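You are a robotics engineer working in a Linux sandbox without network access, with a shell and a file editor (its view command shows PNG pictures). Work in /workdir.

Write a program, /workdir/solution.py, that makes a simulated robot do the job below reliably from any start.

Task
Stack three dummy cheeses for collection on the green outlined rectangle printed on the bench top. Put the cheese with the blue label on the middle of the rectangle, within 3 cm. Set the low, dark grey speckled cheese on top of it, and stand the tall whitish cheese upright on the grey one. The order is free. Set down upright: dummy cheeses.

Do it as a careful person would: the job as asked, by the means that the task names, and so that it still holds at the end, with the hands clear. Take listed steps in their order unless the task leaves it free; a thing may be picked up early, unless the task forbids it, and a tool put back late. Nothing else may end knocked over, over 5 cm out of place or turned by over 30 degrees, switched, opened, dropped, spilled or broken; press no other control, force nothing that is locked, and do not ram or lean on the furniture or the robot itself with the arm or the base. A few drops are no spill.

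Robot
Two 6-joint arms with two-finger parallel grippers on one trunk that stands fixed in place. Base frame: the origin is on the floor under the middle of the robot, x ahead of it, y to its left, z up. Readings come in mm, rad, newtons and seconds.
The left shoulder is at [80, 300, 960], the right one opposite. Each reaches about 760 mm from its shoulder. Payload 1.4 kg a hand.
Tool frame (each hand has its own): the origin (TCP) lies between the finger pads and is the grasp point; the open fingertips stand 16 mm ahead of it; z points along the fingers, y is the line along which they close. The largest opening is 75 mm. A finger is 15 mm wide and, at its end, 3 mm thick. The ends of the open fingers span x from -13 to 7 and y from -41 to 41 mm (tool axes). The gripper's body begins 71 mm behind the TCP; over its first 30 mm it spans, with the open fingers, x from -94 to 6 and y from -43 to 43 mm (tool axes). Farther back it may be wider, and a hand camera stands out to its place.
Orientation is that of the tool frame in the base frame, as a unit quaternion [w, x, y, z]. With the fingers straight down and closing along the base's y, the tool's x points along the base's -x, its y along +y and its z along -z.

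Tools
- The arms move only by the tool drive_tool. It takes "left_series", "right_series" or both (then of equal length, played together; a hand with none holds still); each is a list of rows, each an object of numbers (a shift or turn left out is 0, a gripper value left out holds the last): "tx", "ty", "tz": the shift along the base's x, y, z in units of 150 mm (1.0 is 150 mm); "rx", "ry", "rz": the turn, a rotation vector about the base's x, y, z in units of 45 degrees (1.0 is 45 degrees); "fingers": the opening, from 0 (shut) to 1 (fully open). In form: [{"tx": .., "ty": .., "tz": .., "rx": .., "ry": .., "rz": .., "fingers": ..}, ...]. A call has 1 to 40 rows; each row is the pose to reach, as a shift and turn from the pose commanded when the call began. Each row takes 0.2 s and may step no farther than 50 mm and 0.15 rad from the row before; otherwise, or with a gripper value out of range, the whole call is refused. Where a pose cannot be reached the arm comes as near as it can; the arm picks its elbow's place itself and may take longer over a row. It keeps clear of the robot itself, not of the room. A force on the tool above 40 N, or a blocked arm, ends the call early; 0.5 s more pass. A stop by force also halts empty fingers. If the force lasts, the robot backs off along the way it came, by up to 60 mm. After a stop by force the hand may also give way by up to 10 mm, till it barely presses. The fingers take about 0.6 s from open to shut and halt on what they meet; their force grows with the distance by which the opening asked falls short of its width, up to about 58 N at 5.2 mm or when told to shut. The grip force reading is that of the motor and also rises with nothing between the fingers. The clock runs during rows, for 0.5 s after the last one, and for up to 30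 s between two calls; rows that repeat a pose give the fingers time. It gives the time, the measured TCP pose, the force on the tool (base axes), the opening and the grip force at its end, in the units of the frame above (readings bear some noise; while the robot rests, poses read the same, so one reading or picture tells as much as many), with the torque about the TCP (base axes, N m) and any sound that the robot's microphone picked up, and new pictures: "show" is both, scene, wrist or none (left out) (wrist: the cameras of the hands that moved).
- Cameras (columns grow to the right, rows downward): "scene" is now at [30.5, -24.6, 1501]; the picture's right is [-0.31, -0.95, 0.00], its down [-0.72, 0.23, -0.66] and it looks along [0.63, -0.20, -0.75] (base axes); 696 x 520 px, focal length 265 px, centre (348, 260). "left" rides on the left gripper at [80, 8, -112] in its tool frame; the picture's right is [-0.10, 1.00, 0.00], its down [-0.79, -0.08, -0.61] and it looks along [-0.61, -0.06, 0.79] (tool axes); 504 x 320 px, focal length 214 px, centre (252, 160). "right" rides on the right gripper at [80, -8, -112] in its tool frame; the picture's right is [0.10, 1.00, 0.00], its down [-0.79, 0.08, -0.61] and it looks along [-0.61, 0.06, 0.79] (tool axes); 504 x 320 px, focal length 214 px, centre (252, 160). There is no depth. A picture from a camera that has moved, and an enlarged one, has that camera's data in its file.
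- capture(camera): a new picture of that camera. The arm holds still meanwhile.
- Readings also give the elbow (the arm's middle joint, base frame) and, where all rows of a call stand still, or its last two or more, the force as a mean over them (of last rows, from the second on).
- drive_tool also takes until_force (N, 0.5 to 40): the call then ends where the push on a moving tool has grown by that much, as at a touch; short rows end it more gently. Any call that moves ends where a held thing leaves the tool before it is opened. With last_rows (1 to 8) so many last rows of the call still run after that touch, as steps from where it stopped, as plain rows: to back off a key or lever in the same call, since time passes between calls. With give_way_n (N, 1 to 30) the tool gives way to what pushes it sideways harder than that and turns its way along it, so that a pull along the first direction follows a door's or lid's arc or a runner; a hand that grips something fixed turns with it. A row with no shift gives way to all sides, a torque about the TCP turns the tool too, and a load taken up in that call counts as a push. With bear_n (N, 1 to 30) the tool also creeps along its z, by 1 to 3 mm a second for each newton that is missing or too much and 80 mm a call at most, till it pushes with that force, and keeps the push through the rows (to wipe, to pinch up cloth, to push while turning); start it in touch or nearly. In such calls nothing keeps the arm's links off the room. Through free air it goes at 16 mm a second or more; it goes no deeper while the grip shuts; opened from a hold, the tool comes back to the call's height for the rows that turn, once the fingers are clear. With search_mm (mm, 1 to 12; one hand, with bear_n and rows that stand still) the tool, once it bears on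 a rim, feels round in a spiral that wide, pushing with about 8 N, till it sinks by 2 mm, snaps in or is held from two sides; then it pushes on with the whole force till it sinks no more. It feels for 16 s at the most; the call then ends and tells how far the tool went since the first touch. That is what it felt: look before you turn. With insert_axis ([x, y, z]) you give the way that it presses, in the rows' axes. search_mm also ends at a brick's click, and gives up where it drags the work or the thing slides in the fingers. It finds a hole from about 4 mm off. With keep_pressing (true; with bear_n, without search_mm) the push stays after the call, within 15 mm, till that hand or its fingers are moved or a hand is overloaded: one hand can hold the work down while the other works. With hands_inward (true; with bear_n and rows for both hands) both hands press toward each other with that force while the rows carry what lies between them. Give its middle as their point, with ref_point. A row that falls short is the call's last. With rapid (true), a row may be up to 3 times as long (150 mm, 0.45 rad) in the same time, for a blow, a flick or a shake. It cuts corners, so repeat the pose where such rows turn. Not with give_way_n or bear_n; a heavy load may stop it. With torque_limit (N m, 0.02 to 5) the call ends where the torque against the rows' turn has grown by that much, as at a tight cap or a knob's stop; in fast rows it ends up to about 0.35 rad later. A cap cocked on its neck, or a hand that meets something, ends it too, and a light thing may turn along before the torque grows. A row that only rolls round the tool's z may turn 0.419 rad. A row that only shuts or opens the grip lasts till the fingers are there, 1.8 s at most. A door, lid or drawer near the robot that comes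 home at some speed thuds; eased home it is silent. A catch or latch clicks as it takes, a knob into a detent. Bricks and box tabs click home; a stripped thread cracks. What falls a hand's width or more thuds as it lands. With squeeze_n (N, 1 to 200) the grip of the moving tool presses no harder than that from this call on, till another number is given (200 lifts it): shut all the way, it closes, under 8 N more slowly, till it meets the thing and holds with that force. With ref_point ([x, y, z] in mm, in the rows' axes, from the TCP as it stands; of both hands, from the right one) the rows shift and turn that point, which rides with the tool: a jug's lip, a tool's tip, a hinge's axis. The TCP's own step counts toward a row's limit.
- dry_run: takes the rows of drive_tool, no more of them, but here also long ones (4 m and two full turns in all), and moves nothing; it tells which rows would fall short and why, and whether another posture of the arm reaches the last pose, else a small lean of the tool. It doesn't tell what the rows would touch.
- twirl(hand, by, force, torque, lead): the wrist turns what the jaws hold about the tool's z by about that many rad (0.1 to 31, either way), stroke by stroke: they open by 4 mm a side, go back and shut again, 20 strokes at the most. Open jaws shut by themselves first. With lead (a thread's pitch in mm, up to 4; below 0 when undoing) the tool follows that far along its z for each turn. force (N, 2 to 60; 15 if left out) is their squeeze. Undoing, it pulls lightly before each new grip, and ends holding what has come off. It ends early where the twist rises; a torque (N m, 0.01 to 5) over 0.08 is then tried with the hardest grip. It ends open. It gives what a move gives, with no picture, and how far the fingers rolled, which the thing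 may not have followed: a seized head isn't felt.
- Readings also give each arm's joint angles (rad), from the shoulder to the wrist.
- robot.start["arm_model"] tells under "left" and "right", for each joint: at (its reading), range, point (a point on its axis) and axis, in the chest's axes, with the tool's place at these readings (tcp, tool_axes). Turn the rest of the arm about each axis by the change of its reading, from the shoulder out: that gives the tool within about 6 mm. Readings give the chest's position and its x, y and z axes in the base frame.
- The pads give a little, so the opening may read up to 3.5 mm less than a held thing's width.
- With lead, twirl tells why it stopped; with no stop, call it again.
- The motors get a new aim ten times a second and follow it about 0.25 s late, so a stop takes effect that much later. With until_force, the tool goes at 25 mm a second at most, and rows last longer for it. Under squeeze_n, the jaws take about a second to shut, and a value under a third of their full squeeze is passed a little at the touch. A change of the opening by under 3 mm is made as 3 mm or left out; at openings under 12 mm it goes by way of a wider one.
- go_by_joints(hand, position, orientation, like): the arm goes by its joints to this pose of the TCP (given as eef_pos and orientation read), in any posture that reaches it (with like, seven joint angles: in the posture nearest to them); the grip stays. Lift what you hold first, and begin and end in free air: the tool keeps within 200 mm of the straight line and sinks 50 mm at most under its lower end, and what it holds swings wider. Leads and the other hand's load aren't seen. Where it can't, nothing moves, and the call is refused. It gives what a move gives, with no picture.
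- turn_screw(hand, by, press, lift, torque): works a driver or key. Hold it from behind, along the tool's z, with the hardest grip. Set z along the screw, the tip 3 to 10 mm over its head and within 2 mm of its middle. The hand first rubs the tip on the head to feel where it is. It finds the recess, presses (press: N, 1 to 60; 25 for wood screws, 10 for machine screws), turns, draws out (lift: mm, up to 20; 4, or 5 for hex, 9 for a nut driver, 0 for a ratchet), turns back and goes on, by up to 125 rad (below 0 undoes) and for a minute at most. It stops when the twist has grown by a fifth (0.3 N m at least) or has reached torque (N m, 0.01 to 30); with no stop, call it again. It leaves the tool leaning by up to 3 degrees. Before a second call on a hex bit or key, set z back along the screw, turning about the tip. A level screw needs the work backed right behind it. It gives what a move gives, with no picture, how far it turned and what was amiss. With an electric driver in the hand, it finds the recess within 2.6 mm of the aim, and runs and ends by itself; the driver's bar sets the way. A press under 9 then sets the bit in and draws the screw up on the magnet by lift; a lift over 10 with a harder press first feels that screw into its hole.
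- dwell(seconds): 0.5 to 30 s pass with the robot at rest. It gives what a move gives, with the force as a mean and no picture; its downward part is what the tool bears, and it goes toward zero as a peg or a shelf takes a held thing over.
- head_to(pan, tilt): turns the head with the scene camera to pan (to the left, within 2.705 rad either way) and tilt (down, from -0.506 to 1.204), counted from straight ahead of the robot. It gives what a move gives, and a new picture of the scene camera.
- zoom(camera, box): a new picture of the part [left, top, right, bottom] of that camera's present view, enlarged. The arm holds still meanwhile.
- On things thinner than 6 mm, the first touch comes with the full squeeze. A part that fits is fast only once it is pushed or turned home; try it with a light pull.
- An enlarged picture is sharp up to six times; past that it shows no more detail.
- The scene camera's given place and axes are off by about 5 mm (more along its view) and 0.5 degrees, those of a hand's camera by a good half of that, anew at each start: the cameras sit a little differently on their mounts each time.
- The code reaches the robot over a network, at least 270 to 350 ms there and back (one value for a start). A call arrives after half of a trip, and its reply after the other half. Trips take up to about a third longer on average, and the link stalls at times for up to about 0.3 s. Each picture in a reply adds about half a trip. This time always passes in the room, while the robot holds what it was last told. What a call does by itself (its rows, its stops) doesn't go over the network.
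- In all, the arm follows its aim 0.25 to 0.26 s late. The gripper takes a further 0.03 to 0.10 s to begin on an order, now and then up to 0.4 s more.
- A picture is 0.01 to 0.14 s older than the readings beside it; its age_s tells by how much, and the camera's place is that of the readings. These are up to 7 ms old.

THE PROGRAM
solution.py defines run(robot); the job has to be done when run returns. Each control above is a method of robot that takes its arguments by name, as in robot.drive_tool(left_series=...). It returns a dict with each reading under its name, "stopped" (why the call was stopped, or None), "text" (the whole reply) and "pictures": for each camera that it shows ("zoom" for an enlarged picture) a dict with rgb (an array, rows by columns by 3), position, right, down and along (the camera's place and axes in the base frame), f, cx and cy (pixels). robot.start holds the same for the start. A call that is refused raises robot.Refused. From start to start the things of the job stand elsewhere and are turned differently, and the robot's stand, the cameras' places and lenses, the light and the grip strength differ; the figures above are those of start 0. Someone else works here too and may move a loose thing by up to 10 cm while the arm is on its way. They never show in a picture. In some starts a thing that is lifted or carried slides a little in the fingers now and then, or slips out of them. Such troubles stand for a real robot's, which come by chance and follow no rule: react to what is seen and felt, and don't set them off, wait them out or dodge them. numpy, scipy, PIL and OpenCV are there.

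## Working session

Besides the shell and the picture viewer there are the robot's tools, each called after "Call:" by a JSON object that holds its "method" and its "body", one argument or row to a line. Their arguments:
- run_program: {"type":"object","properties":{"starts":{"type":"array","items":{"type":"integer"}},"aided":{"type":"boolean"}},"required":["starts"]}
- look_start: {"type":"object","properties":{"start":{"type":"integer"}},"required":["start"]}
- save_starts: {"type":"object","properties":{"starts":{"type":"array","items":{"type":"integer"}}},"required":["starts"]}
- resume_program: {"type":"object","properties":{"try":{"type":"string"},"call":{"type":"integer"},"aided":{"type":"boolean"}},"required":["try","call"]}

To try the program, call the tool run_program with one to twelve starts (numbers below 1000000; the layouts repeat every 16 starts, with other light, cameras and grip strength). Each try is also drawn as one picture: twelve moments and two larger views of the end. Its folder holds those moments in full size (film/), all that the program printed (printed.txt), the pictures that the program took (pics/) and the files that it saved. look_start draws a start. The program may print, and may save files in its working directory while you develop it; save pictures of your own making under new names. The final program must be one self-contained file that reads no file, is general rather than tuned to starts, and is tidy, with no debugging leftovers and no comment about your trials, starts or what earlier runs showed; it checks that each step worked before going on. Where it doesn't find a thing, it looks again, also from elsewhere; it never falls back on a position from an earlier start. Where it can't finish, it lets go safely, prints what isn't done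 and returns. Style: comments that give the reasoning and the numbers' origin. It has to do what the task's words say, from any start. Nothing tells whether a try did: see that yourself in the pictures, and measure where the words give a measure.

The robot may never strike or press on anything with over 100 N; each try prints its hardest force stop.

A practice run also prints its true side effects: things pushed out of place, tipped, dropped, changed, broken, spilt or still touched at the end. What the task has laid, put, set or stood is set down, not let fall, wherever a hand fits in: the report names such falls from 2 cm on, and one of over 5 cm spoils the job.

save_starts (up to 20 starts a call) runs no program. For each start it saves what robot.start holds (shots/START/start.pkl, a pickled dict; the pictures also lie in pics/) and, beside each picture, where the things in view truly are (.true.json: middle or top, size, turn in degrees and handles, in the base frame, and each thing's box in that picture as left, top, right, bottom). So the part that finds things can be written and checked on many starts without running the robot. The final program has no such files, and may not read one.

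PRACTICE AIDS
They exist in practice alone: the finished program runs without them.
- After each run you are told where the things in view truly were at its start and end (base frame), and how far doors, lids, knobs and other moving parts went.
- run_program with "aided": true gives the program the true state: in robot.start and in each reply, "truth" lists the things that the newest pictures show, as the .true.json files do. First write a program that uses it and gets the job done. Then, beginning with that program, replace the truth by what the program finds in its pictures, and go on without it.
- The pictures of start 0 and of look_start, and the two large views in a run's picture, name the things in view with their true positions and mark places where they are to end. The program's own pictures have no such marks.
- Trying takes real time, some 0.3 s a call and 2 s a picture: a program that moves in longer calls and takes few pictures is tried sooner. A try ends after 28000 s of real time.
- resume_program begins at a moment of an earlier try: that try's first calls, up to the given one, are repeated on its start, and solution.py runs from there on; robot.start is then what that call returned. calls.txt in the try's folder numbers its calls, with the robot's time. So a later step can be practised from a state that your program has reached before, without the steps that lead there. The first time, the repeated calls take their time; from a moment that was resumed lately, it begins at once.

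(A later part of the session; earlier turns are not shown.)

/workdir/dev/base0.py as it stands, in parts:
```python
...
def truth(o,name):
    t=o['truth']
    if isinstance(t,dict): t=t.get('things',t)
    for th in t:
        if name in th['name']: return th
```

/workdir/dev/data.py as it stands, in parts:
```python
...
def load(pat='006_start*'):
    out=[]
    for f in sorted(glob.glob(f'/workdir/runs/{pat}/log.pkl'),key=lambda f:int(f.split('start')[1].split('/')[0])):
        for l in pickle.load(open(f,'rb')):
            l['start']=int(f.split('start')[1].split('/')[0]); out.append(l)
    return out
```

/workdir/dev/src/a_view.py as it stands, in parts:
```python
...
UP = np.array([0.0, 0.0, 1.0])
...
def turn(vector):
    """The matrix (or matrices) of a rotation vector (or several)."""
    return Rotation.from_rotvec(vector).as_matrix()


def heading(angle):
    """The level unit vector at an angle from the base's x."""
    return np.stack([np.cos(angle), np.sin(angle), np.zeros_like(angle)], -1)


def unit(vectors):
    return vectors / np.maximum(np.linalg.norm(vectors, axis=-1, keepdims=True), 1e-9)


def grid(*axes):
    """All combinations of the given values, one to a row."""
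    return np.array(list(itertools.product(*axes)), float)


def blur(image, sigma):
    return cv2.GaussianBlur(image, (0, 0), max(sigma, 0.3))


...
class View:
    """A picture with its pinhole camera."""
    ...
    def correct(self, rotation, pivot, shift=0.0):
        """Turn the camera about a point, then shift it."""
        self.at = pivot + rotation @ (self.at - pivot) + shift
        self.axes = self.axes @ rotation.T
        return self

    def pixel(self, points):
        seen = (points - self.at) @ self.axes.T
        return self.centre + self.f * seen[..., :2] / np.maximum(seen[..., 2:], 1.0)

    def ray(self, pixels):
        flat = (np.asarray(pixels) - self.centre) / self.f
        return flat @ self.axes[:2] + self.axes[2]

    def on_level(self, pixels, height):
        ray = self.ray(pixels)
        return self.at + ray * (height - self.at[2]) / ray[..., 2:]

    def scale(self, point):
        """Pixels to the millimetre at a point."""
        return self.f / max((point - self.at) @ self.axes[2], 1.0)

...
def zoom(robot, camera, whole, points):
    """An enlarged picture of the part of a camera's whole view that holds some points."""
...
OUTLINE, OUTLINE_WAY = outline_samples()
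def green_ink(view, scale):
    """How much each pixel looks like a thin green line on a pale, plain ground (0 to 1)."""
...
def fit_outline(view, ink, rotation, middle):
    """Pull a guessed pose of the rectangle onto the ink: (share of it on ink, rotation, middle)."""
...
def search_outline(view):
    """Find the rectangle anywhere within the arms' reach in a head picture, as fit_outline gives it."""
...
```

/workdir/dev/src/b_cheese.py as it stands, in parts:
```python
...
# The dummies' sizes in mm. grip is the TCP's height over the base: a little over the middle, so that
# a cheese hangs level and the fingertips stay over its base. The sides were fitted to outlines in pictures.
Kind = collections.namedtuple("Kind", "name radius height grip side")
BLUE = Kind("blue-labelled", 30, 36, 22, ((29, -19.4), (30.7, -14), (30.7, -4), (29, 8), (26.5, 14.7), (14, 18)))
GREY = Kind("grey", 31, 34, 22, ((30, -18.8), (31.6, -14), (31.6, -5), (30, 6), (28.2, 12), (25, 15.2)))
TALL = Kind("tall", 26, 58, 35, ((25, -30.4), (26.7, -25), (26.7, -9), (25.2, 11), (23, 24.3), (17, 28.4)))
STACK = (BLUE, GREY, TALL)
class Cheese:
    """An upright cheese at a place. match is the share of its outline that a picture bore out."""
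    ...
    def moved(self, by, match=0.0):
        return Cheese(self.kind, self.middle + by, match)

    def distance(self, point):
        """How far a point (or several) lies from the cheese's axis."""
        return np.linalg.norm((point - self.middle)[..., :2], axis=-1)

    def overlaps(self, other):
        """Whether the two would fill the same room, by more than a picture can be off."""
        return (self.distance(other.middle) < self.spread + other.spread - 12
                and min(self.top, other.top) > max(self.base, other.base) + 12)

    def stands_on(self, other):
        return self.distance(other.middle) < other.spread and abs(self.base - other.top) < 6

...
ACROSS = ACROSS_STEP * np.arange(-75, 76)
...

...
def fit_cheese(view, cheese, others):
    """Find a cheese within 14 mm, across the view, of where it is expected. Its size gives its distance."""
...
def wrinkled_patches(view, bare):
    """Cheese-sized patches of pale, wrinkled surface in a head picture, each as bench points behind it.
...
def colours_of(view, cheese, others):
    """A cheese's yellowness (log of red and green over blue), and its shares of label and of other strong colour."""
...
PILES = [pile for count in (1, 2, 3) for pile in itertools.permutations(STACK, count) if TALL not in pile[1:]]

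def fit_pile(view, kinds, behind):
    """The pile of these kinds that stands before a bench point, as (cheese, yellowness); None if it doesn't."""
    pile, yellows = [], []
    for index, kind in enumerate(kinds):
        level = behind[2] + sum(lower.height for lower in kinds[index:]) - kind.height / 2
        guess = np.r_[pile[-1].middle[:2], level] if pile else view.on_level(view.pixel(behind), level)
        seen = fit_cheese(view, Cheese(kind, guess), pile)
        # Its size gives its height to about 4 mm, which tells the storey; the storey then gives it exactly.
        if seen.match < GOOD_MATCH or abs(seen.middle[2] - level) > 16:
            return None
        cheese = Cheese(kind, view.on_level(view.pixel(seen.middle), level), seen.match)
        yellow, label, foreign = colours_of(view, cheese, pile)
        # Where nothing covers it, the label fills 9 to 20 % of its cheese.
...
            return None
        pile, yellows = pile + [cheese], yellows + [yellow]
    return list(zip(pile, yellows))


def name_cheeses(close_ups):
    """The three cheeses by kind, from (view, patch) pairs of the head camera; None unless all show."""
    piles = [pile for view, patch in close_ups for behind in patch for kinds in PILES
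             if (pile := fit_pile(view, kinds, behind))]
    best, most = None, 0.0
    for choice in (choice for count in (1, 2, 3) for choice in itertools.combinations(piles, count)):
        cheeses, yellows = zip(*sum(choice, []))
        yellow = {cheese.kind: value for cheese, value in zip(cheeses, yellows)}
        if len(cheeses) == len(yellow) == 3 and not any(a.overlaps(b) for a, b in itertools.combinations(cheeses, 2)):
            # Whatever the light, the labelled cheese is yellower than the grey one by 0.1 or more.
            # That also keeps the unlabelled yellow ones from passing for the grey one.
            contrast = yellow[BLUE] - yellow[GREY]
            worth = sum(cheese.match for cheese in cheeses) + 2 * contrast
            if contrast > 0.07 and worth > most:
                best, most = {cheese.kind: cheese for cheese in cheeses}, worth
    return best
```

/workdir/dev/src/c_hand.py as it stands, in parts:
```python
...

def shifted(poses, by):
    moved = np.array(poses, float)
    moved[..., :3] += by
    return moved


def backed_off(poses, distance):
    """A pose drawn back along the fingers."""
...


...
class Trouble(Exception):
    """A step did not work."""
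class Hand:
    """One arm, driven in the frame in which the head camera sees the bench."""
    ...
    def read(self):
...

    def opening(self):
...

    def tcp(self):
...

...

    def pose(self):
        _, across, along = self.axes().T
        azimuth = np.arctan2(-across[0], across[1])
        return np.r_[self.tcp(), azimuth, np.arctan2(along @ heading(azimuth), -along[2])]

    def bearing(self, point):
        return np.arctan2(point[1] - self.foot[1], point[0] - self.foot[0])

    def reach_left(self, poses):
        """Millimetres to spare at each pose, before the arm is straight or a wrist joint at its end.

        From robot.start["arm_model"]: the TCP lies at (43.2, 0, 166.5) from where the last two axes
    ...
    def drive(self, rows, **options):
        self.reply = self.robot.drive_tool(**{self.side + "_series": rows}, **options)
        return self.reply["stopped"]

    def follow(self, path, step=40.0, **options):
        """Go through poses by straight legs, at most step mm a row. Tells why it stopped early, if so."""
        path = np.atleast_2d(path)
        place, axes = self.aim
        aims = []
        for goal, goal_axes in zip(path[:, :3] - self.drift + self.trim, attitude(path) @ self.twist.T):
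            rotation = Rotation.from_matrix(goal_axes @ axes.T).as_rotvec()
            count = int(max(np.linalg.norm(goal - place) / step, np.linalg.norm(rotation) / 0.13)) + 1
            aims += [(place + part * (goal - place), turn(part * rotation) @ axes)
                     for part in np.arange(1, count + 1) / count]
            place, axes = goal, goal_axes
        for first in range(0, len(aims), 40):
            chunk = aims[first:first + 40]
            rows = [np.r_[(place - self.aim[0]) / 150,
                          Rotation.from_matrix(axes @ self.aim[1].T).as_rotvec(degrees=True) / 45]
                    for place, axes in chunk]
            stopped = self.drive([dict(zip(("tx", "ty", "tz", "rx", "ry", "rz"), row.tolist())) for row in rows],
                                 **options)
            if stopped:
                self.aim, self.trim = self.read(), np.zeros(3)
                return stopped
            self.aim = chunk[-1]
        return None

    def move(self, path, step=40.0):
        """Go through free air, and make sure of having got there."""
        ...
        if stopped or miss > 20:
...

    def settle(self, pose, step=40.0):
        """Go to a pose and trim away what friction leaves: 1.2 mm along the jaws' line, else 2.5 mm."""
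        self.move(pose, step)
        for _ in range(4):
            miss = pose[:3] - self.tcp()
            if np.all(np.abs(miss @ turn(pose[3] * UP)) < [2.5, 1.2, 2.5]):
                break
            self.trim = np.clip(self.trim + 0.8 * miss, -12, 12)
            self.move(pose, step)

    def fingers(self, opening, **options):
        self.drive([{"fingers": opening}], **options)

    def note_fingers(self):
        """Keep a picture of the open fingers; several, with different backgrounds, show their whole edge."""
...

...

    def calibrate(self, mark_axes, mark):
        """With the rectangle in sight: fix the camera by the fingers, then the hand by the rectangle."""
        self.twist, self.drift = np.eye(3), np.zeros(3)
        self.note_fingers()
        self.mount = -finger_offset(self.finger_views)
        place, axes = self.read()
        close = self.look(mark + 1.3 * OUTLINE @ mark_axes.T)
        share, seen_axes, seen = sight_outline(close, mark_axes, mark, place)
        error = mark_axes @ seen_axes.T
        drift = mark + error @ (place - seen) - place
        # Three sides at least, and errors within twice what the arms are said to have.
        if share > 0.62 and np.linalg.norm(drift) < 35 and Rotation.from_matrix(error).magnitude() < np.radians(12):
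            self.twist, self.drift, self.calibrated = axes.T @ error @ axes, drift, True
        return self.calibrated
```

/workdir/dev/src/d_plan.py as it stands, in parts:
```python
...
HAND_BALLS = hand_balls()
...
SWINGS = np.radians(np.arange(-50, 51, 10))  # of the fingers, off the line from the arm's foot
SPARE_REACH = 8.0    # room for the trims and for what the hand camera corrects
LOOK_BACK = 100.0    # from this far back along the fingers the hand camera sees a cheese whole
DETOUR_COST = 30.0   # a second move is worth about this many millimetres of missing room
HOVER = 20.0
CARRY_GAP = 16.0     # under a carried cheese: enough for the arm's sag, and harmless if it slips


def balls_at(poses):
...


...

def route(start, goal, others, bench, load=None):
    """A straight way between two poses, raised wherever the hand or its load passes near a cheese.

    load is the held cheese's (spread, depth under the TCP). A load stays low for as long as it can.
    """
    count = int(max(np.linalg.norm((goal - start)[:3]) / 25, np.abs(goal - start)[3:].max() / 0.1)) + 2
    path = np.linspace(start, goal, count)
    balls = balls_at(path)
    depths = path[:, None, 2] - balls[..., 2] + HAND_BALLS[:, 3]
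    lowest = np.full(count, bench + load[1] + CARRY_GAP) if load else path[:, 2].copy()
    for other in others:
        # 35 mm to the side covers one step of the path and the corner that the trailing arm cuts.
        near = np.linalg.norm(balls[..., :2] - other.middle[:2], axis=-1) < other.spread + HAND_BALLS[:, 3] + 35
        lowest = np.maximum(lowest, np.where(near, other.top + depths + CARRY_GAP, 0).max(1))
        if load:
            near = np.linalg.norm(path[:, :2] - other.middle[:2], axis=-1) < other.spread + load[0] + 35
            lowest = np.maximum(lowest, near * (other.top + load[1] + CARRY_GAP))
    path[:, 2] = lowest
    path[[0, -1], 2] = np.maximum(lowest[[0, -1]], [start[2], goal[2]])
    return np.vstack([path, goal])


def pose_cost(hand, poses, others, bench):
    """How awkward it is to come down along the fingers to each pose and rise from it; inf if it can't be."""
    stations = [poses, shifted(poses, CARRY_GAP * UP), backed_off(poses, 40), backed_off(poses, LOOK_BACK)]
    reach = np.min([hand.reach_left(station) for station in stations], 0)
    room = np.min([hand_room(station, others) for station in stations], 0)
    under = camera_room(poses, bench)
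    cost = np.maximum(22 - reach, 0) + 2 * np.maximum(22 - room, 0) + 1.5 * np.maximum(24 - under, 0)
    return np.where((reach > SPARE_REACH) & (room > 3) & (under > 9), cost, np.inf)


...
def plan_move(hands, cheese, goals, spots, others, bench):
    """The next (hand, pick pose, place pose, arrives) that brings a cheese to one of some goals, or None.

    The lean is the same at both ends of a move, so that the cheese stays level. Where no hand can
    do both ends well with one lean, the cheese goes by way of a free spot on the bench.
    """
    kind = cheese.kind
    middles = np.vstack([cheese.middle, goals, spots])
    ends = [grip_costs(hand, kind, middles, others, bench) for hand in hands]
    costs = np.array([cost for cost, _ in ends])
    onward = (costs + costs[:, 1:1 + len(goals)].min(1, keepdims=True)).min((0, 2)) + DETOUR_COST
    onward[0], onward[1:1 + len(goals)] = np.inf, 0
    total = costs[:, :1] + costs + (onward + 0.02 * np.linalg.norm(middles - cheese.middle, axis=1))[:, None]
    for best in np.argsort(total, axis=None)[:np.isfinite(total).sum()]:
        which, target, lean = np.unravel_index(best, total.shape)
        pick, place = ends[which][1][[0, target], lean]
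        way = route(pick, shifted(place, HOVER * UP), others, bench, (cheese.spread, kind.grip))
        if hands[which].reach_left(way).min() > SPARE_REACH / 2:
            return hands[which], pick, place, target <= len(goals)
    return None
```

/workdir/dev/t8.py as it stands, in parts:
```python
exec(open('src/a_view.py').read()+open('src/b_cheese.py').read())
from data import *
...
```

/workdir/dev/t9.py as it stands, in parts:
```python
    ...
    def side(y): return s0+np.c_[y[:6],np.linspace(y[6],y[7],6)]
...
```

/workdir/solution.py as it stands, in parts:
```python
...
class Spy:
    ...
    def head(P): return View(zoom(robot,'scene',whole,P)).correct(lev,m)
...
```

View /workdir/pics/a.png

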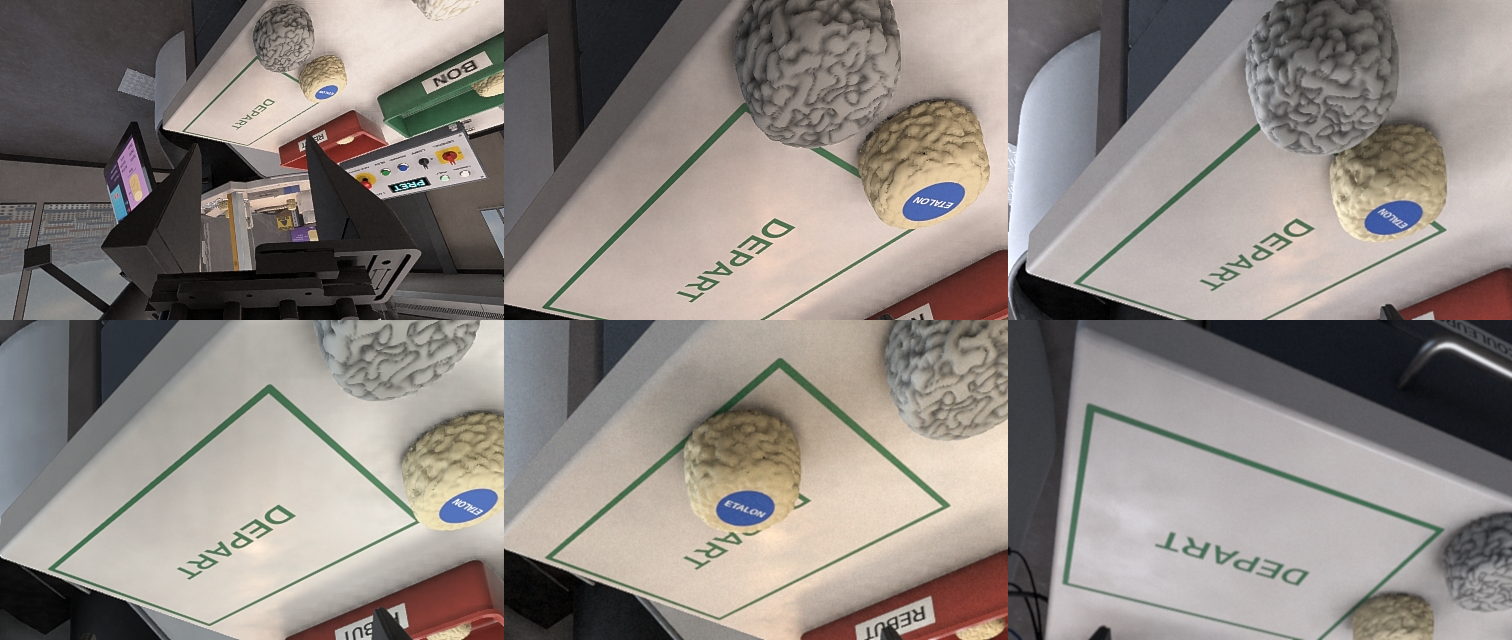

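```bash
cd /workdir/dev && python3 - <<'E'
s=open('src/c_hand.py').read()
a=s.index("    def settle("); b=s.index("    def fingers(")
s=s[:a]+'''    def creep(self, path):
        """Go through poses a call at a time, aiming each past its goal by what friction left of the last."""
        for pose in np.atleast_2d(path):
            self.move(pose, 15)
            miss = pose[:3] - self.tcp()
            # With a load, a rising arm trails by up to 15 mm.
            self.trim = np.clip(self.trim + 0.8 * miss, -16, 16)
        return miss @ turn(pose[3] * UP)

    def settle(self, pose, within):
        """Creep to a pose, till it is within so many mm (ahead, aside, up). Gives what is still missing."""
        for _ in range(4):
            miss = self.creep(pose)
            if np.all(np.abs(miss) < within):
                break
        return miss

'''+s[b:]
s=s.replace('''            if stopped:
                self.aim, self.trim = self.read(), np.zeros(3)
                return stopped
            self.aim = chunk[-1]
''','''            if stopped:
                return stopped
            self.aim = chunk[-1]
''')
s=s.replace('''        return self.reply["stopped"]
''','''        # After a stop, or a row out of reach, the robot counts from the measured pose instead.
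        stopped = self.reply["stopped"] or ("out of reach" if "commanded pose is now" in self.reply["text"] else None)
        if stopped:
            self.aim, self.trim = self.read(), np.zeros(3)
        return stopped
''')
s=s.replace('''        close = self.look(mark + 1.3 * OUTLINE @ mark_axes.T)
''','''        close = self.look(around(mark + OUTLINE @ mark_axes.T, 30))
''').replace('''        # Three sides at least, and errors within twice what the arms are said to have.
        if share > 0.62''','''        # Parts of three sides at least, and errors within twice what the arms are said to have.
        if share > 0.55''')
s=s.replace('''    def calibrate(self''','''    def sight(self, cheeses, others):
        """Where some cheeses, expected close together, seem to be from this hand."""
        view = self.look(around(np.vstack([cheese.skin for cheese in cheeses]), 14))
        return [fit_cheese(view, cheese, [other for other in cheeses + others if other is not cheese])
                for cheese in cheeses]

    def calibrate(self''')
open('src/c_hand.py','w').write(s)

s=open('src/a_view.py').read()
s=s.replace('''def blur(image''','''def around(points, margin):
    """The corners of a cube about each of some points."""
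    return (np.reshape(points, (-1, 1, 3)) + grid(*[(-margin, margin)] * 3)).reshape(-1, 3)


def blur(image''')
open('src/a_view.py','w').write(s)

s=open('src/b_cheese.py').read()
s=s.replace("GOOD_MATCH = 0.27  # a cheese's true outline scores 0.4 to 0.7, a wrong place or shape under 0.3","GOOD_MATCH = 0.24  # a cheese's true outline scores 0.3 to 0.6, bare bench under 0.1")
a=s.index("    def overlaps("); b=s.index("    def stands_on")
s=s[:a]+s[b:]
a=s.index("def fit_pile")
s=s[:a]+'''def fit_pile(view, kinds, behind):
    """The pile of these kinds that stands before a bench point, as (cheese, yellowness); None if it doesn't."""
    pile, yellows = [], []
    for index, kind in enumerate(kinds):
        level = behind[2] + sum(lower.height for lower in kinds[index:]) - kind.height / 2
        guess = np.r_[pile[-1].middle[:2], level] if pile else view.on_level(view.pixel(behind), level)
        seen = fit_cheese(view, Cheese(kind, guess), pile)
        # Its size gives its height to about 4 mm, which tells the storey; the storey then gives it exactly.
        if seen.match < GOOD_MATCH or abs(seen.middle[2] - level) > 16:
            return None
        cheese = Cheese(kind, view.on_level(view.pixel(seen.middle), level), seen.match)
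        yellow, label, foreign = colours_of(view, cheese, pile)
        # Where nothing covers it, the label fills 9 to 20 % of its cheese.
        if foreign > 0.06 or not (pile[-1].stands_on(cheese) if pile else (label > 0.03) == (kind is BLUE)):
            return None
        pile, yellows = pile + [cheese], yellows + [yellow]
    return list(zip(pile, yellows))


def choose_piles(piles, eye):
    """The three cheeses by kind, from the piles that best explain what an eye sees; None unless all show."""
    def same_place(one, other):
        """Whether two piles claim the same part of the picture: middles under 35 mm apart across the view."""
        return any(np.linalg.norm(np.cross(unit(a.middle - eye), b.middle - eye)) < 35 for a, _ in one for b, _ in other)

    best, most = None, 0.0
    for choice in (choice for count in (1, 2, 3) for choice in itertools.combinations(piles, count)):
        members = sum(choice, [])
        yellow = {cheese.kind: value for cheese, value in members}
        if not len(members) == len(yellow) == 3:
            continue
        # Whatever the light, the labelled cheese is yellower than the other two by 0.09 or more.
        # That names a covered one, and keeps the unlabelled yellow cheeses from passing for grey or white.
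        contrast = yellow[BLUE] - max(yellow[GREY], yellow[TALL])
        worth = sum(cheese.match for cheese, _ in members) + 2 * contrast
        if contrast > 0.05 and worth > most and not any(same_place(*pair) for pair in itertools.combinations(choice, 2)):
            best, most = {cheese.kind: cheese for cheese, _ in members}, worth
    return best
'''
open('src/b_cheese.py','w').write(s)

s=open('src/d_plan.py').read()
s=s.replace('''HOVER = 20.0
CARRY_GAP = 16.0     # under a carried cheese: enough for the arm's sag, and harmless if it slips
''','''CARRY_GAP = 16.0     # under a carried cheese: enough for the hand's error, and harmless if it slips
RISING_LAG = 12.0    # a rising arm has to be aimed this much higher than it is to get
''')
a=s.index("def route("); b=s.index("def pose_cost")
s=s[:a]+'''def clear_heights(path, others, margin, load=None):
    """How high the TCP has to be along a path, to pass over the cheeses that come within a margin.

    load is the held cheese's (radius, depth under the TCP).
    """
    balls = balls_at(path)
    depths = path[:, None, 2] - balls[..., 2] + HAND_BALLS[:, 3]
    heights = np.zeros(len(path))
    for other in others:
        near = other.distance(balls) < other.spread + HAND_BALLS[:, 3] + margin
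        heights = np.maximum(heights, (near * (other.top + depths + CARRY_GAP)).max(1))
        if load:
            near = other.distance(path[:, :3]) < other.spread + load[0] + margin
            heights = np.maximum(heights, near * (other.top + load[1] + CARRY_GAP))
    return heights


def straight(start, goal, step):
    """Poses at most a step apart; turning counts at the camera's distance from the TCP."""
    length = max(np.linalg.norm((goal - start)[:3]), 140 * np.abs(goal - start)[3:].max())
    return np.linspace(start, goal, int(length / step) + 2)


def route(start, goal, others):
    """A straight way for the empty hand, raised wherever it passes near a cheese."""
    path = straight(start, goal, 25)
    # 35 mm to the side covers one step of the path and the corner that the trailing arm cuts.
    path[:, 2] = np.maximum(path[:, 2], clear_heights(path, others, 35) + RISING_LAG)
    return np.vstack([path, goal])


def carry_legs(start, goal, others, bench, load):
    """The way for a held cheese as level legs, which the hand joins by rising or sinking on the spot.

    The cheese stays just over the bench, except where it or the hand has to pass over another.
    """
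    path = straight(start, goal, 5)
    lowest = bench + load[1] + CARRY_GAP
    # Rise three steps early, as a rising hand wanders by some millimetres; never dip between two rises.
    need = ndimage.maximum_filter1d(clear_heights(path, others, 12, load), 7)
    need = np.minimum(np.maximum.accumulate(need), np.maximum.accumulate(need[::-1])[::-1])
    path[:, 2] = np.where(need > lowest, need.max() - 20 * ((need.max() - need) // 20), lowest)
    return np.split(path, np.flatnonzero(np.diff(path[:, 2])) + 1)


'''+s[b:]
s=s.replace("stations = [poses, shifted(poses, CARRY_GAP * UP), backed_off(poses, 40), backed_off(poses, LOOK_BACK)]","stations = [shifted(poses, (CARRY_GAP + RISING_LAG) * UP)] + [backed_off(poses, by) for by in (0, 40, LOOK_BACK)]")
a=s.index("    for best in np.argsort(total")
s=s[:a]+'''    plan, least = None, np.inf
    for index in np.argsort(total, axis=None)[:200]:
        if total.flat[index] >= least:
            break
        which, target, lean = np.unravel_index(index, total.shape)
        pick, place = ends[which][1][[0, target], lean]
        way = np.vstack(carry_legs(pick, place, others, bench, (cheese.spread, kind.grip)))
        # Of ways that are otherwise alike, take the lowest.
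        cost = total.flat[index] + 0.5 * (way[:, 2].mean() - bench - kind.grip - CARRY_GAP)
        if cost < least and hands[which].reach_left(shifted(way, RISING_LAG * UP)).min() > SPARE_REACH / 2:
            plan, least = (hands[which], pick, place), cost
    return plan
'''
s=s.replace("(hand, pick pose, place pose, arrives)","(hand, pick pose, place pose)").replace("SPARE_REACH = 8.0 ","SPARE_REACH = 6.0 ")
open('src/d_plan.py','w').write(s)
E
cat > src/e_job.py <<'E'


# -------------------------------------------------------------------- head

class Head:
    """The scene camera. Its first sight of the rectangle, set level, is the frame for the whole job."""

    # Pan and tilt: at the bench ahead, then, to look again, to either side and nearer.
    GAZES = ((0.0, 0.82), (0.4, 0.82), (-0.4, 0.82), (0.0, 1.05))

    def __init__(self, robot):
        self.robot = robot
        self.gaze = self.whole = self.mark = self.mark_axes = None
        self.correction = np.eye(3), np.zeros(3)

    def look(self, points):
        return View(zoom(self.robot, "scene", self.whole, points)).correct(*self.correction)

    def overview(self):
        """The part of the view that holds the arms' reach, enlarged: the whole view misses thin lines."""
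        half = 0.21 * np.array(self.whole.rgb.shape[1::-1])
        return self.look(self.whole.at + 800 * self.whole.ray(self.whole.centre + [-half, half]))

    def turn_to(self, gaze):
        """Turn the head and fix its camera by the rectangle. Tells whether the rectangle showed."""
        self.gaze, self.correction = None, (np.eye(3), np.zeros(3))
        self.whole = View(self.robot.head_to(pan=gaze[0], tilt=gaze[1])["pictures"]["scene"])
        axes, middle = search_outline(self.overview())[1:] if self.mark is None else (self.mark_axes, self.mark)
        close = self.look(around(middle + OUTLINE @ axes.T, 15))
        share, axes, middle = fit_outline(close, green_ink(close, close.scale(middle)), axes, middle)
        # Parts of three sides at least, lying level within 4 degrees.
        if share < 0.55 or axes[2, 2] < np.cos(np.radians(4)):
            return False
        if self.mark is None:
            self.mark, self.mark_axes = middle, turn(np.arctan2(axes[1, 0], axes[0, 0]) * UP)
        self.gaze, self.correction = gaze, (self.mark_axes @ axes.T, middle, self.mark - middle)
        self.whole.correct(*self.correction)
        return True

    def cheeses(self):
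        """The three cheeses by kind, or None: each wrinkled patch gets a close look, the nearest first."""
        patches = wrinkled_patches(self.overview(), self.mark + 0.7 * OUTLINE @ self.mark_axes.T)
        piles = []
        for patch in sorted(patches, key=lambda patch: np.linalg.norm(patch.mean(0) - self.mark))[:8]:
            # The cheeses lie between the bench and the camera, so their own size is margin enough.
            view = self.look(around(patch, 45))
            piles += [pile for behind in patch for kinds in PILES if (pile := fit_pile(view, kinds, behind))]
            found = choose_piles(piles, view.at)
            if found:
                return found
        return None


# --------------------------------------------------------------------- job

SQUEEZE = 20.0     # newtons: many times a dummy's weight, a third of the full grip
CLOSE_LOOK = 45.0  # this far back the fingertips are still clear of the cheese, were it 14 mm aside
ON_MARK = 20.0     # the task allows 30 mm; the rest is for the camera's error
ON_CHEESE = 10.0   # a third of a cheese's radius, so that the stack stands firm
ELBOW_ROOM = 95.0  # between two cheeses' middles, for a finger to pass between them
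MOST_MOVES = 14    # three do when all goes well


class Job:
    """Looks, makes the one move that is due, and looks again, till the stack is seen to stand."""

    def __init__(self, robot):
        self.robot = robot
        self.head = Head(robot)
        self.hands = [Hand(robot, "right"), Hand(robot, "left")]
        self.cheeses = {}
        self.bench = None
        self.footing = []  # places known to be bench top

    def do(self):
        if not any(self.head.turn_to(gaze) for gaze in Head.GAZES):
            raise Trouble("the green rectangle was not found")
        self.bench = self.head.mark[2]
        self.footing += list(self.head.mark + OUTLINE @ self.head.mark_axes.T)
        for hand in self.hands:
            self.prepare(hand)
        for _ in range(MOST_MOVES):
            self.survey()
            if not self.misplaced():
                return
            self.transfer(*self.next_move())
        self.survey()
        if self.misplaced():
            raise Trouble("too many moves went wrong")

    def park(self, hand, height=170.0):
        """Go to where the hand is clear of the cheeses, the other arm and the head's view."""
        lean = np.radians(45 + 0.15 * (height - 170))
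        hand.trim = np.zeros(3)
        hand.move(route(hand.pose(), np.r_[hand.foot + [400, 0, self.bench + height], 0, lean], self.cheeses.values()))

    def prepare(self, hand):
        """Bring a hand up from before the bench, and calibrate it over the rectangle."""
        hand.move(shifted(hand.pose(), max(self.bench + 60 - hand.tcp()[2], 0) * UP))
        hand.note_fingers()
        self.park(hand)
        hand.note_fingers()
        azimuth = hand.bearing(self.head.mark)
        # From these distances and heights the rectangle lies between the fingers and the picture's edge.
        for back, height, lean in ((170, 175, 33), (140, 200, 28), (210, 220, 36)):
            pose = np.r_[self.head.mark - back * heading(azimuth) + height * UP, azimuth, np.radians(lean)]
            nearer = pose + np.arange(40)[:, None] * np.r_[-5 * heading(azimuth) - 2 * UP, 0, 0.008]
            hand.move(nearer[np.argmax(hand.reach_left(nearer) > 10)])
            if hand.calibrate(self.head.mark_axes, self.head.mark):
                break
        self.park(hand)

    def survey(self):
        """Find the three cheeses; if need be with the hands lifted out of the view, and the head turned."""
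        found = self.head.cheeses()
        if not found:
            for hand in self.hands:
                self.park(hand, 280)
            found = next(filter(None, (self.head.turn_to(gaze) and self.head.cheeses() for gaze in Head.GAZES)), None)
        if not found:
            self.cheeses = {}
            raise Trouble("the three cheeses could not all be found standing")
        self.cheeses = found
        self.footing += [cheese.middle for cheese in found.values() if cheese.base < self.bench + 5]

    def goal(self, kind):
        """Where a cheese's middle belongs, as the one under it stands now."""
        if kind is BLUE:
            return self.head.mark + kind.height / 2 * UP
        under = self.cheeses[STACK[STACK.index(kind) - 1]]
        return np.r_[under.middle[:2], under.top + kind.height / 2]

    def misplaced(self):
        """The kinds still to be stacked, from the bottom up."""
        for storey, kind in enumerate(STACK):
            allowed = ON_MARK if kind is BLUE else ON_CHEESE
            if kind not in self.cheeses or np.linalg.norm(self.cheeses[kind].middle - self.goal(kind)) > allowed:
                return STACK[storey:]
        return ()

    def others(self, cheese):
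        return [other for other in self.cheeses.values() if other.kind is not cheese.kind]

    def free_spots(self, cheese):
        """Places for a cheese's middle, well inside what is known to be bench, that are in nothing's way."""
        known = cv2.convexHull(np.float32(self.footing)[:, :2].copy())
        spots = self.head.mark + grid(*[np.arange(-400, 401, 20)] * 2, [cheese.kind.height / 2]) @ self.head.mark_axes.T
        free = np.array([cv2.pointPolygonTest(known, spot[:2].tolist(), True) > 12 for spot in spots])
        for other in self.others(cheese):
            free &= other.distance(spots) > ELBOW_ROOM
        if cheese.kind is not BLUE:
            free &= np.linalg.norm((spots - self.head.mark)[:, :2], axis=1) > ELBOW_ROOM
        return spots[free & (cheese.distance(spots) > 30)]

    def next_move(self):
        """(cheese, hand, pick pose, place pose): the next cheese to its place, or what hinders that aside."""
        hands = [hand for hand in self.hands if hand.calibrated]
        if not hands:
            raise Trouble("neither hand's camera found the rectangle")
        due, *later = (self.cheeses[kind] for kind in self.misplaced())
        goal = self.goal(due.kind)
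        hindered = any(other.stands_on(due) or other.distance(goal) < ELBOW_ROOM - 15 for other in later)
        later.sort(key=lambda other: min(other.distance(goal), other.distance(due.middle)))
        for cheese in later if hindered else [due] + later:
            spots = self.free_spots(cheese)
            goals = goal[None] if cheese is due else spots
            if len(goals) and not any(other.stands_on(cheese) for other in later):
                plan = plan_move(hands, cheese, goals, spots, self.others(cheese), self.bench)
                if plan:
                    return cheese, *plan
        raise Trouble(f"no hand can bring the {due.kind.name} cheese to its place")

    def transfer(self, cheese, hand, pick, place):
        """One move. Whatever happens, it ends with the cheese out of the hand and the hand parked."""
        others = self.others(cheese)
        try:
            depth = self.grasp(hand, cheese, pick, others)
            origin = np.r_[hand.tcp(), pick[3:]]
            try:
                self.carry(hand, cheese.kind, depth, origin, place, others)
                self.set_down(hand, cheese.kind, depth, place, others)
            except Trouble:
                if hand.holds(cheese.kind):
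                    self.carry(hand, cheese.kind, depth, hand.pose(), origin, others)
                    hand.touch_down(origin)
                raise
        except Trouble as trouble:
            print(f"Looking again, because {trouble}.")
        self.withdraw(hand)

    def withdraw(self, hand):
        """Let go and leave along the fingers, so that they brush nothing."""
        if hand.opening() < 70:
            hand.fingers(1.0)
        hand.move(backed_off(hand.aimed_pose(), LOOK_BACK), 15)
        self.park(hand)

    def grasp(self, hand, cheese, pick, others):
        """Come down on a cheese, steering by the hand's camera, and grip it. Gives its depth under the TCP."""
        kind, base = cheese.kind, cheese.base
        hand.move(route(hand.pose(), backed_off(pick, LOOK_BACK), others + [cheese]))
        # The hand's own error is under 12 mm, and changes little on the way down; more means that the cheese has moved.
        for back, allowed in ((LOOK_BACK, 18), (CLOSE_LOOK, 10)):
            if back < LOOK_BACK:
                hand.creep([backed_off(pick, (LOOK_BACK + back) / 2), backed_off(pick, back)])
            seen, = hand.sight([cheese], others)
            shift = hand.weighed(seen.middle - cheese.middle, cheese.middle)
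            if seen.match < GOOD_MATCH or np.linalg.norm(shift) > allowed:
                raise Trouble(f"the {kind.name} cheese is not where it was")
            cheese, pick = cheese.moved(shift), shifted(pick, shift)
        # The open jaws have 6 mm to spare on either side.
        hand.settle(backed_off(pick, 28), (6, 2, 6))
        miss = hand.creep([backed_off(pick, 12), pick])
        if np.linalg.norm(miss) > 4 and np.linalg.norm(hand.creep(pick)) > 5:
            raise Trouble(f"the fingers did not get down beside the {kind.name} cheese")
        hand.fingers(0.0, squeeze_n=SQUEEZE)
        if not hand.holds(kind):
            raise Trouble(f"the fingers did not close on the {kind.name} cheese")
        return hand.tcp()[2] - base

    def carry(self, hand, kind, depth, start, goal, others):
        """Bring the held cheese to just over a pose. The hand goes on only once it has truly risen."""
        hand.trim[2] = max(hand.trim[2], 0.0)
        for leg in carry_legs(start, goal, others, self.bench, (kind.radius, depth)):
            if hand.settle(leg[0], (8, 8, 4))[2] > 7:
                raise Trouble(f"the {hand.side} hand did not rise far enough")
            hand.move(leg[-1], 25)
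            if not hand.holds(kind):
                raise Trouble(f"the {kind.name} cheese slipped")

    def set_down(self, hand, kind, depth, place, others):
        """Line the held cheese up with its place by the hand's camera, and lower it till it is borne."""
        spot = place[:3] - kind.grip * UP
        under = [other for other in others if other.distance(spot) < 5]
        held = Cheese(kind, hand.tcp() + (kind.height / 2 - kind.grip) * UP)
        for gap in (9.0, 4.0):
            # Seen in one picture, the two cheeses share the hand's error, which so drops out.
            seen, *below = hand.sight([held] + under, [])
            if seen.match > GOOD_MATCH:
                held = held.moved(hand.weighed(seen.middle - held.middle, held.middle))
            for lower in below:
                shift = hand.weighed(lower.middle - under[0].middle, lower.middle)
                if lower.match < GOOD_MATCH or np.linalg.norm(shift) > 18:
                    raise Trouble(f"the {lower.kind.name} cheese is not where it was")
                under, spot = [under[0].moved(shift)], spot + shift
            before = hand.tcp()
            place = np.r_[before + spot - np.r_[held.middle[:2], held.base], place[3:]]
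            hand.settle(shifted(place, gap * UP), (3, 2, 5))
            held = held.moved(hand.tcp() - before)
        hand.touch_down(place)


def run(robot):
    job = Job(robot)
    try:
        job.do()
    except (Trouble, robot.Refused) as trouble:
        print(f"Not done, because {trouble}. Not seen in place: the "
              + ", the ".join(kind.name for kind in job.misplaced()) + " cheese.")
E
python3 - <<'E'
s=open('src/e_job.py').read()
s=s.replace("under = [other for other in others if other.distance(spot) < 5]","under = [other for other in others if other.distance(spot) < 5 and abs(other.top - spot[2]) < 5]")
open('src/e_job.py','w').write(s)
s=open('src/c_hand.py').read()
s=s.replace('''    def pose(self):
        _, across, along = self.axes().T
        azimuth = np.arctan2(-across[0], across[1])
        return np.r_[self.tcp(), azimuth, np.arctan2(along @ heading(azimuth), -along[2])]
''','''    def pose(self):
        return pose_of(self.tcp(), self.axes())

    def aimed_pose(self):
        """The pose that, if asked for, leaves the command as it is."""
        return pose_of(self.aim[0] + self.drift - self.trim, self.aim[1] @ self.twist)

    def holds(self, kind):
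        """Whether the opening fits a cheese: it reads 1 to 4 mm under the width, less if gripped off the middle."""
        return -12 < self.opening() - 2 * kind.radius < 4
''')
s=s.replace('''def shifted(''','''def pose_of(place, axes):
    _, across, along = axes.T
    azimuth = np.arctan2(-across[0], across[1])
    return np.r_[place, azimuth, np.arctan2(along @ heading(azimuth), -along[2])]


def shifted(''')
s=s.replace('''    def fingers(self''','''    def touch_down(self, pose):
        """Lower a held thing at a pose till it is borne, then take the push off it.

        Friction swamps the force reading, so the touch shows by the hand no longer following. The arm
        is soft, about 0.35 N a millimetre: the last two steps press with some 3 N.
        """
        heights = [self.tcp()[2]]
        while len(heights) < 3 or heights[-3] - heights[-1] > 1.5 or heights[-1] > pose[2] + 10:
            if len(heights) > 14:
                raise Trouble(f"the {self.side} hand found nothing to set its cheese on")
            step = np.r_[np.clip(0.6 * (pose[:2] - self.tcp()[:2]), -2, 2), -3.0]
            if self.follow(shifted(self.aimed_pose(), step)):
                return
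            heights.append(self.tcp()[2])
        self.follow(shifted(self.aimed_pose(), 5 * UP))

    def fingers(self''')
s=s.replace('''    def calibrate(self''','''    def weighed(self, shift, point):
        """A shift seen at a point, less a third of it along the sight, where a size gives it only to 2 or 3 mm."""
        sight = unit(point - self.tcp() - self.axes() @ self.finger_views[-1].at)
        return shift - sight * (sight @ shift) / 3

    def calibrate(self''')
open('src/c_hand.py','w').write(s)
E
cat > src/x_dev.py <<'E'


# ===== development logging (not part of the final program)
import pickle, time
np.set_printoptions(suppress=True,precision=1,linewidth=200)
NAME={BLUE:'blue',GREY:'grey',TALL:'tall'}
class Spy:
    def __init__(s,r): s.r=r; s.start=r.start; s.Refused=r.Refused; s.truth={}; s.n=0; s.note(r.start)
    def note(s,o):
        t=o.get('truth') or []
        if isinstance(t,dict): t=t.get('things',[])
        for th in t: s.truth[th['name']]=th
    def __getattr__(s,n):
        def f(**k):
            o=getattr(s.r,n)(**k); s.note(o); s.n+=1
            if o.get('stopped') or 'commanded pose is now' in o['text'] or 'sound' in o['text']: note('STOP',o['text'][:300].replace('\n',' | '))
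            return o
        return f
    def T(s,n): return ([t for k,t in s.truth.items() if n in k and ('cheese' in k or 'mark' in k)] or [None])[0]
_out=open('notes.txt','w'); LOG=[]; G={}
def note(*a): print(G['r'].n,*a,file=_out,flush=True)
def true(k):
    r=G['r']; h=G['job'].head; g=r.T('green'); t=r.T(NAME[k])
    if not g or not t: return np.full(3,np.nan)
    dy=(np.arctan2(h.mark_axes[1,0],h.mark_axes[0,0])-np.radians(g['yaw'])+np.pi/2)%np.pi-np.pi/2
    return h.mark+turn(dy*UP)@(np.array(t['centre'])-g['top'])
def tilt(k): t=G['r'].T(NAME[k]); return t and t['tilt']
def rec(tag,view,**k):
    h=G['job'].head
    LOG.append(dict(tag=tag,n=G['r'].n,view=dict(view.__dict__,rgb=view.rgb.astype(np.uint8)),true=h.mark is not None and {NAME[q]:true(q) for q in STACK},tilt={NAME[q]:tilt(q) for q in STACK},mark=(h.mark_axes,h.mark),**k))
def wrap(cls,name,after=None,before=None):
    f=getattr(cls,name)
    def g(s,*a,**k):
        if before: before(s,*a)
        o=f(s,*a,**k)
        if after: after(s,o,*a)
        return o
    setattr(cls,name,g)
def rel(h,v): return v@turn(h.pose()[3]*UP)
wrap(Job,'__init__',lambda s,o,r:G.update(job=s))
wrap(Head,'look',lambda s,o,p:rec('head',o))
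wrap(Hand,'look',lambda s,o,p:G.update(view=o))
def _sight(s,o,cs,others):
    rec('sight',G['view'],guess=[(NAME[c.kind],c.middle) for c in cs],others=[(NAME[c.kind],c.middle) for c in others])
    for c,g in zip(o,cs): note('   sight',NAME[c.kind],f'q{c.match:.2f}','vs guess',rel(s,c.middle-g.middle),'vs true',rel(s,c.middle-true(c.kind)),'vs tcp',rel(s,c.middle-s.tcp()),'tilt',tilt(c.kind))
wrap(Hand,'sight',_sight)
wrap(Hand,'calibrate',lambda s,o,*a:note(s.side,o,'twist',Rotation.from_matrix(s.twist).as_rotvec(degrees=True),'drift',s.drift,'mount',s.mount))
wrap(Hand,'follow',lambda s,o,p,*a:note('      to',np.atleast_2d(p)[-1,:3],'off',rel(s,s.tcp()-np.atleast_2d(p)[-1,:3]),'trim',rel(s,s.trim),'z',round(s.tcp()[2],1),'F',s.reply[s.side+'_ft_force'],s.opening()))
wrap(Hand,'fingers',lambda s,o,*a:note('   fingers',s.opening()))
wrap(Hand,'touch_down',lambda s,o,p:note('   touched',rel(s,s.tcp()-p[:3])),lambda s,p:note('   touch_down',p[:3]))
wrap(Job,'survey',lambda s,o:note('SURVEY',round(time.process_time()),*[f"{NAME[k]} {c.middle-s.head.mark} q{c.match:.2f} err{c.middle-true(k)} t{tilt(k)}|" for k,c in s.cheeses.items()]))
wrap(Job,'transfer',None,lambda s,c,h,a,b:note('MOVE',NAME[c.kind],h.side,a[:3],np.degrees(a[3:]),b[:3],np.degrees(b[3:]),'reach',h.reach_left(np.array([a,b]))))
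_print=print
def print(*a,**k):
    if not k: note('PRINT',*a)
    _print(*a,**k)
_run=run
def run(robot):
    G['r']=Spy(robot)
    try: _run(G['r'])
    finally: pickle.dump(LOG,open('log.pkl','wb'))
E
cat > mk.sh <<'E'
#!/bin/sh
cd /workdir/dev/src
cat a_view.py b_cheese.py c_hand.py d_plan.py e_job.py > ../clean.py
if [ "$1" = dev ]; then cat ../clean.py x_dev.py $2 > /workdir/solution.py; else cp ../clean.py /workdir/solution.py; fi
python3 -c "import ast;ast.parse(open('/workdir/solution.py').read())" && wc -l /workdir/solution.py
E
chmod +x mk.sh && ./mk.sh dev
cat > t13.py <<'E'
# offline planning over the 16 saved layouts
exec(open('clean.py').read())
import pickle,json,glob,time
np.set_printoptions(suppress=True,precision=0)
class R: pass
def setup(s):
    r=R(); r.start=pickle.load(open(f'/workdir/shots/{s}/start.pkl','rb')); T={}
    for f in glob.glob(f'/workdir/shots/{s}/pics/*.true.json'):
        d=json.load(open(f))
        for t in (d['things'] if isinstance(d,dict) else d): T[t['name']]=t
    j=Job(r); g=T['green pick-up mark']; j.head.mark=np.array(g['top'],float); j.head.mark[2]=930; j.head.mark_axes=turn(np.radians(g['yaw'])*UP); j.bench=930.
    j.cheeses={k:Cheese(k,T[n]['centre']) for k,n in zip(STACK,('blue-labelled dummy cheese','ash grey dummy cheese','tall white dummy cheese'))}
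    j.footing=list(j.head.mark+OUTLINE@j.head.mark_axes.T)+[c.middle for c in j.cheeses.values()]
    for h in j.hands: h.calibrated=True
    return j
def play(j):
    out=[]
    for i in range(10):
        if not j.misplaced(): return True,out
        try: c,h,a,b=j.next_move()
        except Trouble as e: return False,out+[str(e)]
        legs=carry_legs(a,b,j.others(c),930,(c.spread,c.kind.grip))
        out.append(f"{c.kind.name[0]}{h.side[0]} l{np.degrees(a[4]):.0f} "+','.join(f"{l[0,2]-930-c.kind.grip:.0f}x{5*len(l)}" for l in legs))
        j.cheeses[c.kind]=c.moved((b-a)[:3])
    return False,out
if __name__=='__main__':
  for s in range(16):
    t=time.time(); print(s,*play(setup(s)),round(time.time()-t,1))
E
python3 t13.py
```

```text
1117 /workdir/solution.py
0 True ['br l40 16x135', 'gr l46 16x65,32x5,52x110', 'tr l52 16x125,26x10,46x25,66x20,86x90'] 0.8
1 True ['br l46 16x105', 'gr l46 16x85,32x5,52x110', 'tl l46 16x130', 'tr l52 16x55,46x10,66x25,86x95'] 1.0
2 True ['br l46 16x160', 'gr l46 16x90,52x110', 'tr l52 16x155,26x5,46x15,66x25,86x90'] 0.9
3 True ['br l42 16x145', 'gr l46 16x65,52x110', 'tr l52 16x155,26x5,46x15,66x25,86x90'] 0.8
4 True ['bl l48 16x20,27x120,16x45', 'gr l46 16x85,32x5,52x110', 'tl l40 16x115', 'tr l52 16x60,26x5,46x20,66x30,86x90'] 1.1
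5 True ['bl l48 27x135,16x10', 'gr l46 16x65,32x5,52x110', 'tl l34 16x85', 'tr l52 16x60,26x5,46x20,66x30,86x90'] 1.0
6 True ['br l44 16x85', 'gr l46 16x65,32x5,52x110', 'tr l52 16x135,46x20,66x25,86x90'] 0.7
7 True ['bl l48 16x135', 'br l46 16x80', 'gr l46 16x70,52x110', 'tl l50 16x125', 'tr l52 16x55,46x10,66x25,86x95'] 1.5
8 True ['bl l48 16x140', 'gr l46 16x85,32x5,52x110', 'tl l34 16x110', 'tr l52 16x60,26x5,46x20,66x30,86x90'] 1.1
9 True ['br l38 16x125', 'gr l46 16x65,52x110', 'tr l52 16x135,46x20,66x25,86x90'] 0.8
10 True ['bl l48 27x140,16x25', 'gr l46 16x70,32x5,52x110', 'tl l50 16x85', 'tr l52 16x60,26x5,46x20,66x30,86x90'] 1.0
11 True ['br l48 16x165', 'gr l46 16x65,32x5,52x110', 'tl l52 16x65', 'tr l50 16x105,46x20,66x25,86x90'] 1.0
12 True ['br l46 16x160', 'gr l46 16x75,52x110', 'tr l52 16x165,46x15,66x25,86x90'] 0.9
13 True ['br l42 16x140', 'gr l46 16x105,52x110', 'tr l54 16x150,26x5,46x15,66x30,86x90'] 0.9
14 True ['br l34 16x150', 'gr l46 16x80,32x10,52x95', 'tl l52 16x160,66x25,86x90'] 0.8
15 True ['br l44 16x120', 'gr l46 16x90,32x5,52x110', 'tl l42 16x90', 'tr l52 16x85,46x5,66x30,86x90'] 1.1
```

```bash
cd /workdir/dev && python3 - <<'E'
s=open('src/d_plan.py').read()
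s=s.replace('''    path[:, 2] = np.where(need > lowest, need.max() - 20 * ((need.max() - need) // 20), lowest)
''','''    # Three heights do: over the bench, over a cheese, and a little raised for the camera's sake.
    high = ndimage.binary_dilation(need > lowest + 20, iterations=2)
    path[:, 2] = np.select([high, need > lowest], [need.max(), need[~high].max(initial=lowest)], lowest)
''')
open('src/d_plan.py','w').write(s)
E
./mk.sh dev; python3 t13.py | head -6
```

```text
1119 /workdir/solution.py
0 True ['br l40 16x135', 'gr l46 16x60,52x120', 'tr l52 16x125,17x5,86x140'] 0.8
1 True ['br l46 16x105', 'gr l46 16x80,52x120', 'tl l46 16x130', 'tr l52 16x45,86x140'] 1.1
2 True ['br l46 16x160', 'gr l46 16x80,52x120', 'tr l52 16x155,86x135'] 0.9
3 True ['br l42 16x145', 'gr l46 16x60,52x115', 'tr l52 16x155,86x135'] 0.8
4 True ['bl l48 16x20,27x120,16x45', 'gr l46 16x85,52x115', 'tl l40 16x115', 'tr l52 16x60,86x145'] 1.1
5 True ['bl l48 27x135,16x10', 'gr l46 16x60,52x120', 'tl l34 16x85', 'tr l52 16x60,86x145'] 1.0
```

Call:
{"method": "run_program", "body": {
  "starts": [16,23],
  "aided": true
}}

```text
start 16: the program ran to its end; ended at 152 s after 111 calls; force stops 0; side effects: none; picture: runs/007_start16/film.png
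truly, at the start (base frame, mm): blue-labelled dummy cheese middle [538.0, 8.0, 948.0], turned -4.0 degrees; green pick-up mark top [515.0, -115.0, 930.0], turned -90.0 degrees; ash grey dummy cheese middle [443.0, 36.0, 947.0], turned -85.0 degrees; tall white dummy cheese middle [500.0, 140.0, 959.0], turned -90.0 degrees; top right drawer middle [579.0, 55.0, 798.0], slid to 0.0 (shut 0.0, open 380.0); reject tray middle [750.0, -100.0, 955.0], turned -90.0 degrees; undersized dummy cheese middle [750.0, -60.0, 947.0], turned -90.0 degrees; second right drawer middle [579.0, 55.0, 649.0], slid to 0.0 (shut 0.0, open 380.0)
truly, at the end (base frame, mm): blue-labelled dummy cheese middle [518.0, -117.0, 948.0], turned -7.0 degrees; green pick-up mark top [515.0, -115.0, 930.0], turned -90.0 degrees; ash grey dummy cheese middle [516.0, -118.0, 983.0], turned -105.0 degrees; tall white dummy cheese middle [518.0, -117.0, 1029.0], turned -113.0 degrees; round dummy cheese middle [760.0, 185.0, 954.0], turned -90.0 degrees; pass tray middle [750.0, 140.0, 955.0], turned -90.0 degrees; reject tray middle [750.0, -100.0, 955.0], turned -90.0 degrees; undersized dummy cheese middle [750.0, -60.0, 947.0], turned -90.0 degrees; top right drawer middle [579.0, 55.0, 798.0], slid to 0.0 (shut 0.0, open 380.0); wire rack middle [785.0, 520.0, 936.0], turned -89.0 degrees; flat orange dummy cheese middle [850.0, 300.0, 944.0], turned -90.0 degrees
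truly, parts that move: top right drawer slides from 0 (shut) to 380 (open) mm: 0 at the start, 0 to 0 on the way, 0 at the end; second right drawer slides from 0 (shut) to 380 (open) mm: 0 at the start, 0 to 0 on the way, 0 at the end

start 23: the program ran to its end; ended at 190 s after 135 calls; force stops 0; side effects: none; picture: runs/007_start23/film.png
truly, at the start (base frame, mm): blue-labelled dummy cheese middle [621.0, 34.0, 948.0], turned 35.0 degrees; green pick-up mark top [615.0, -115.0, 930.0], turned -90.0 degrees; ash grey dummy cheese middle [531.0, 32.0, 947.0], turned -171.0 degrees; tall white dummy cheese middle [594.0, 161.0, 959.0], turned 71.0 degrees; top right drawer middle [679.0, 55.0, 798.0], slid to 0.0 (shut 0.0, open 380.0); second right drawer middle [679.0, 55.0, 649.0], slid to 0.0 (shut 0.0, open 380.0)
truly, at the end (base frame, mm): blue-labelled dummy cheese middle [620.0, -112.0, 948.0], turned 32.0 degrees; green pick-up mark top [615.0, -115.0, 930.0], turned -90.0 degrees; ash grey dummy cheese middle [624.0, -111.0, 983.0], turned 173.0 degrees; tall white dummy cheese middle [624.0, -112.0, 1029.0], turned 48.0 degrees; round dummy cheese middle [860.0, 185.0, 954.0], turned -90.0 degrees; pass tray middle [850.0, 140.0, 955.0], turned -90.0 degrees; top right drawer middle [679.0, 55.0, 798.0], slid to 0.0 (shut 0.0, open 380.0)
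truly, parts that move: top right drawer slides from 0 (shut) to 380 (open) mm: 0 at the start, 0 to 0 on the way, 0 at the end; second right drawer slides from 0 (shut) to 380 (open) mm: 0 at the start, 0 to 0 on the way, 0 at the end
```

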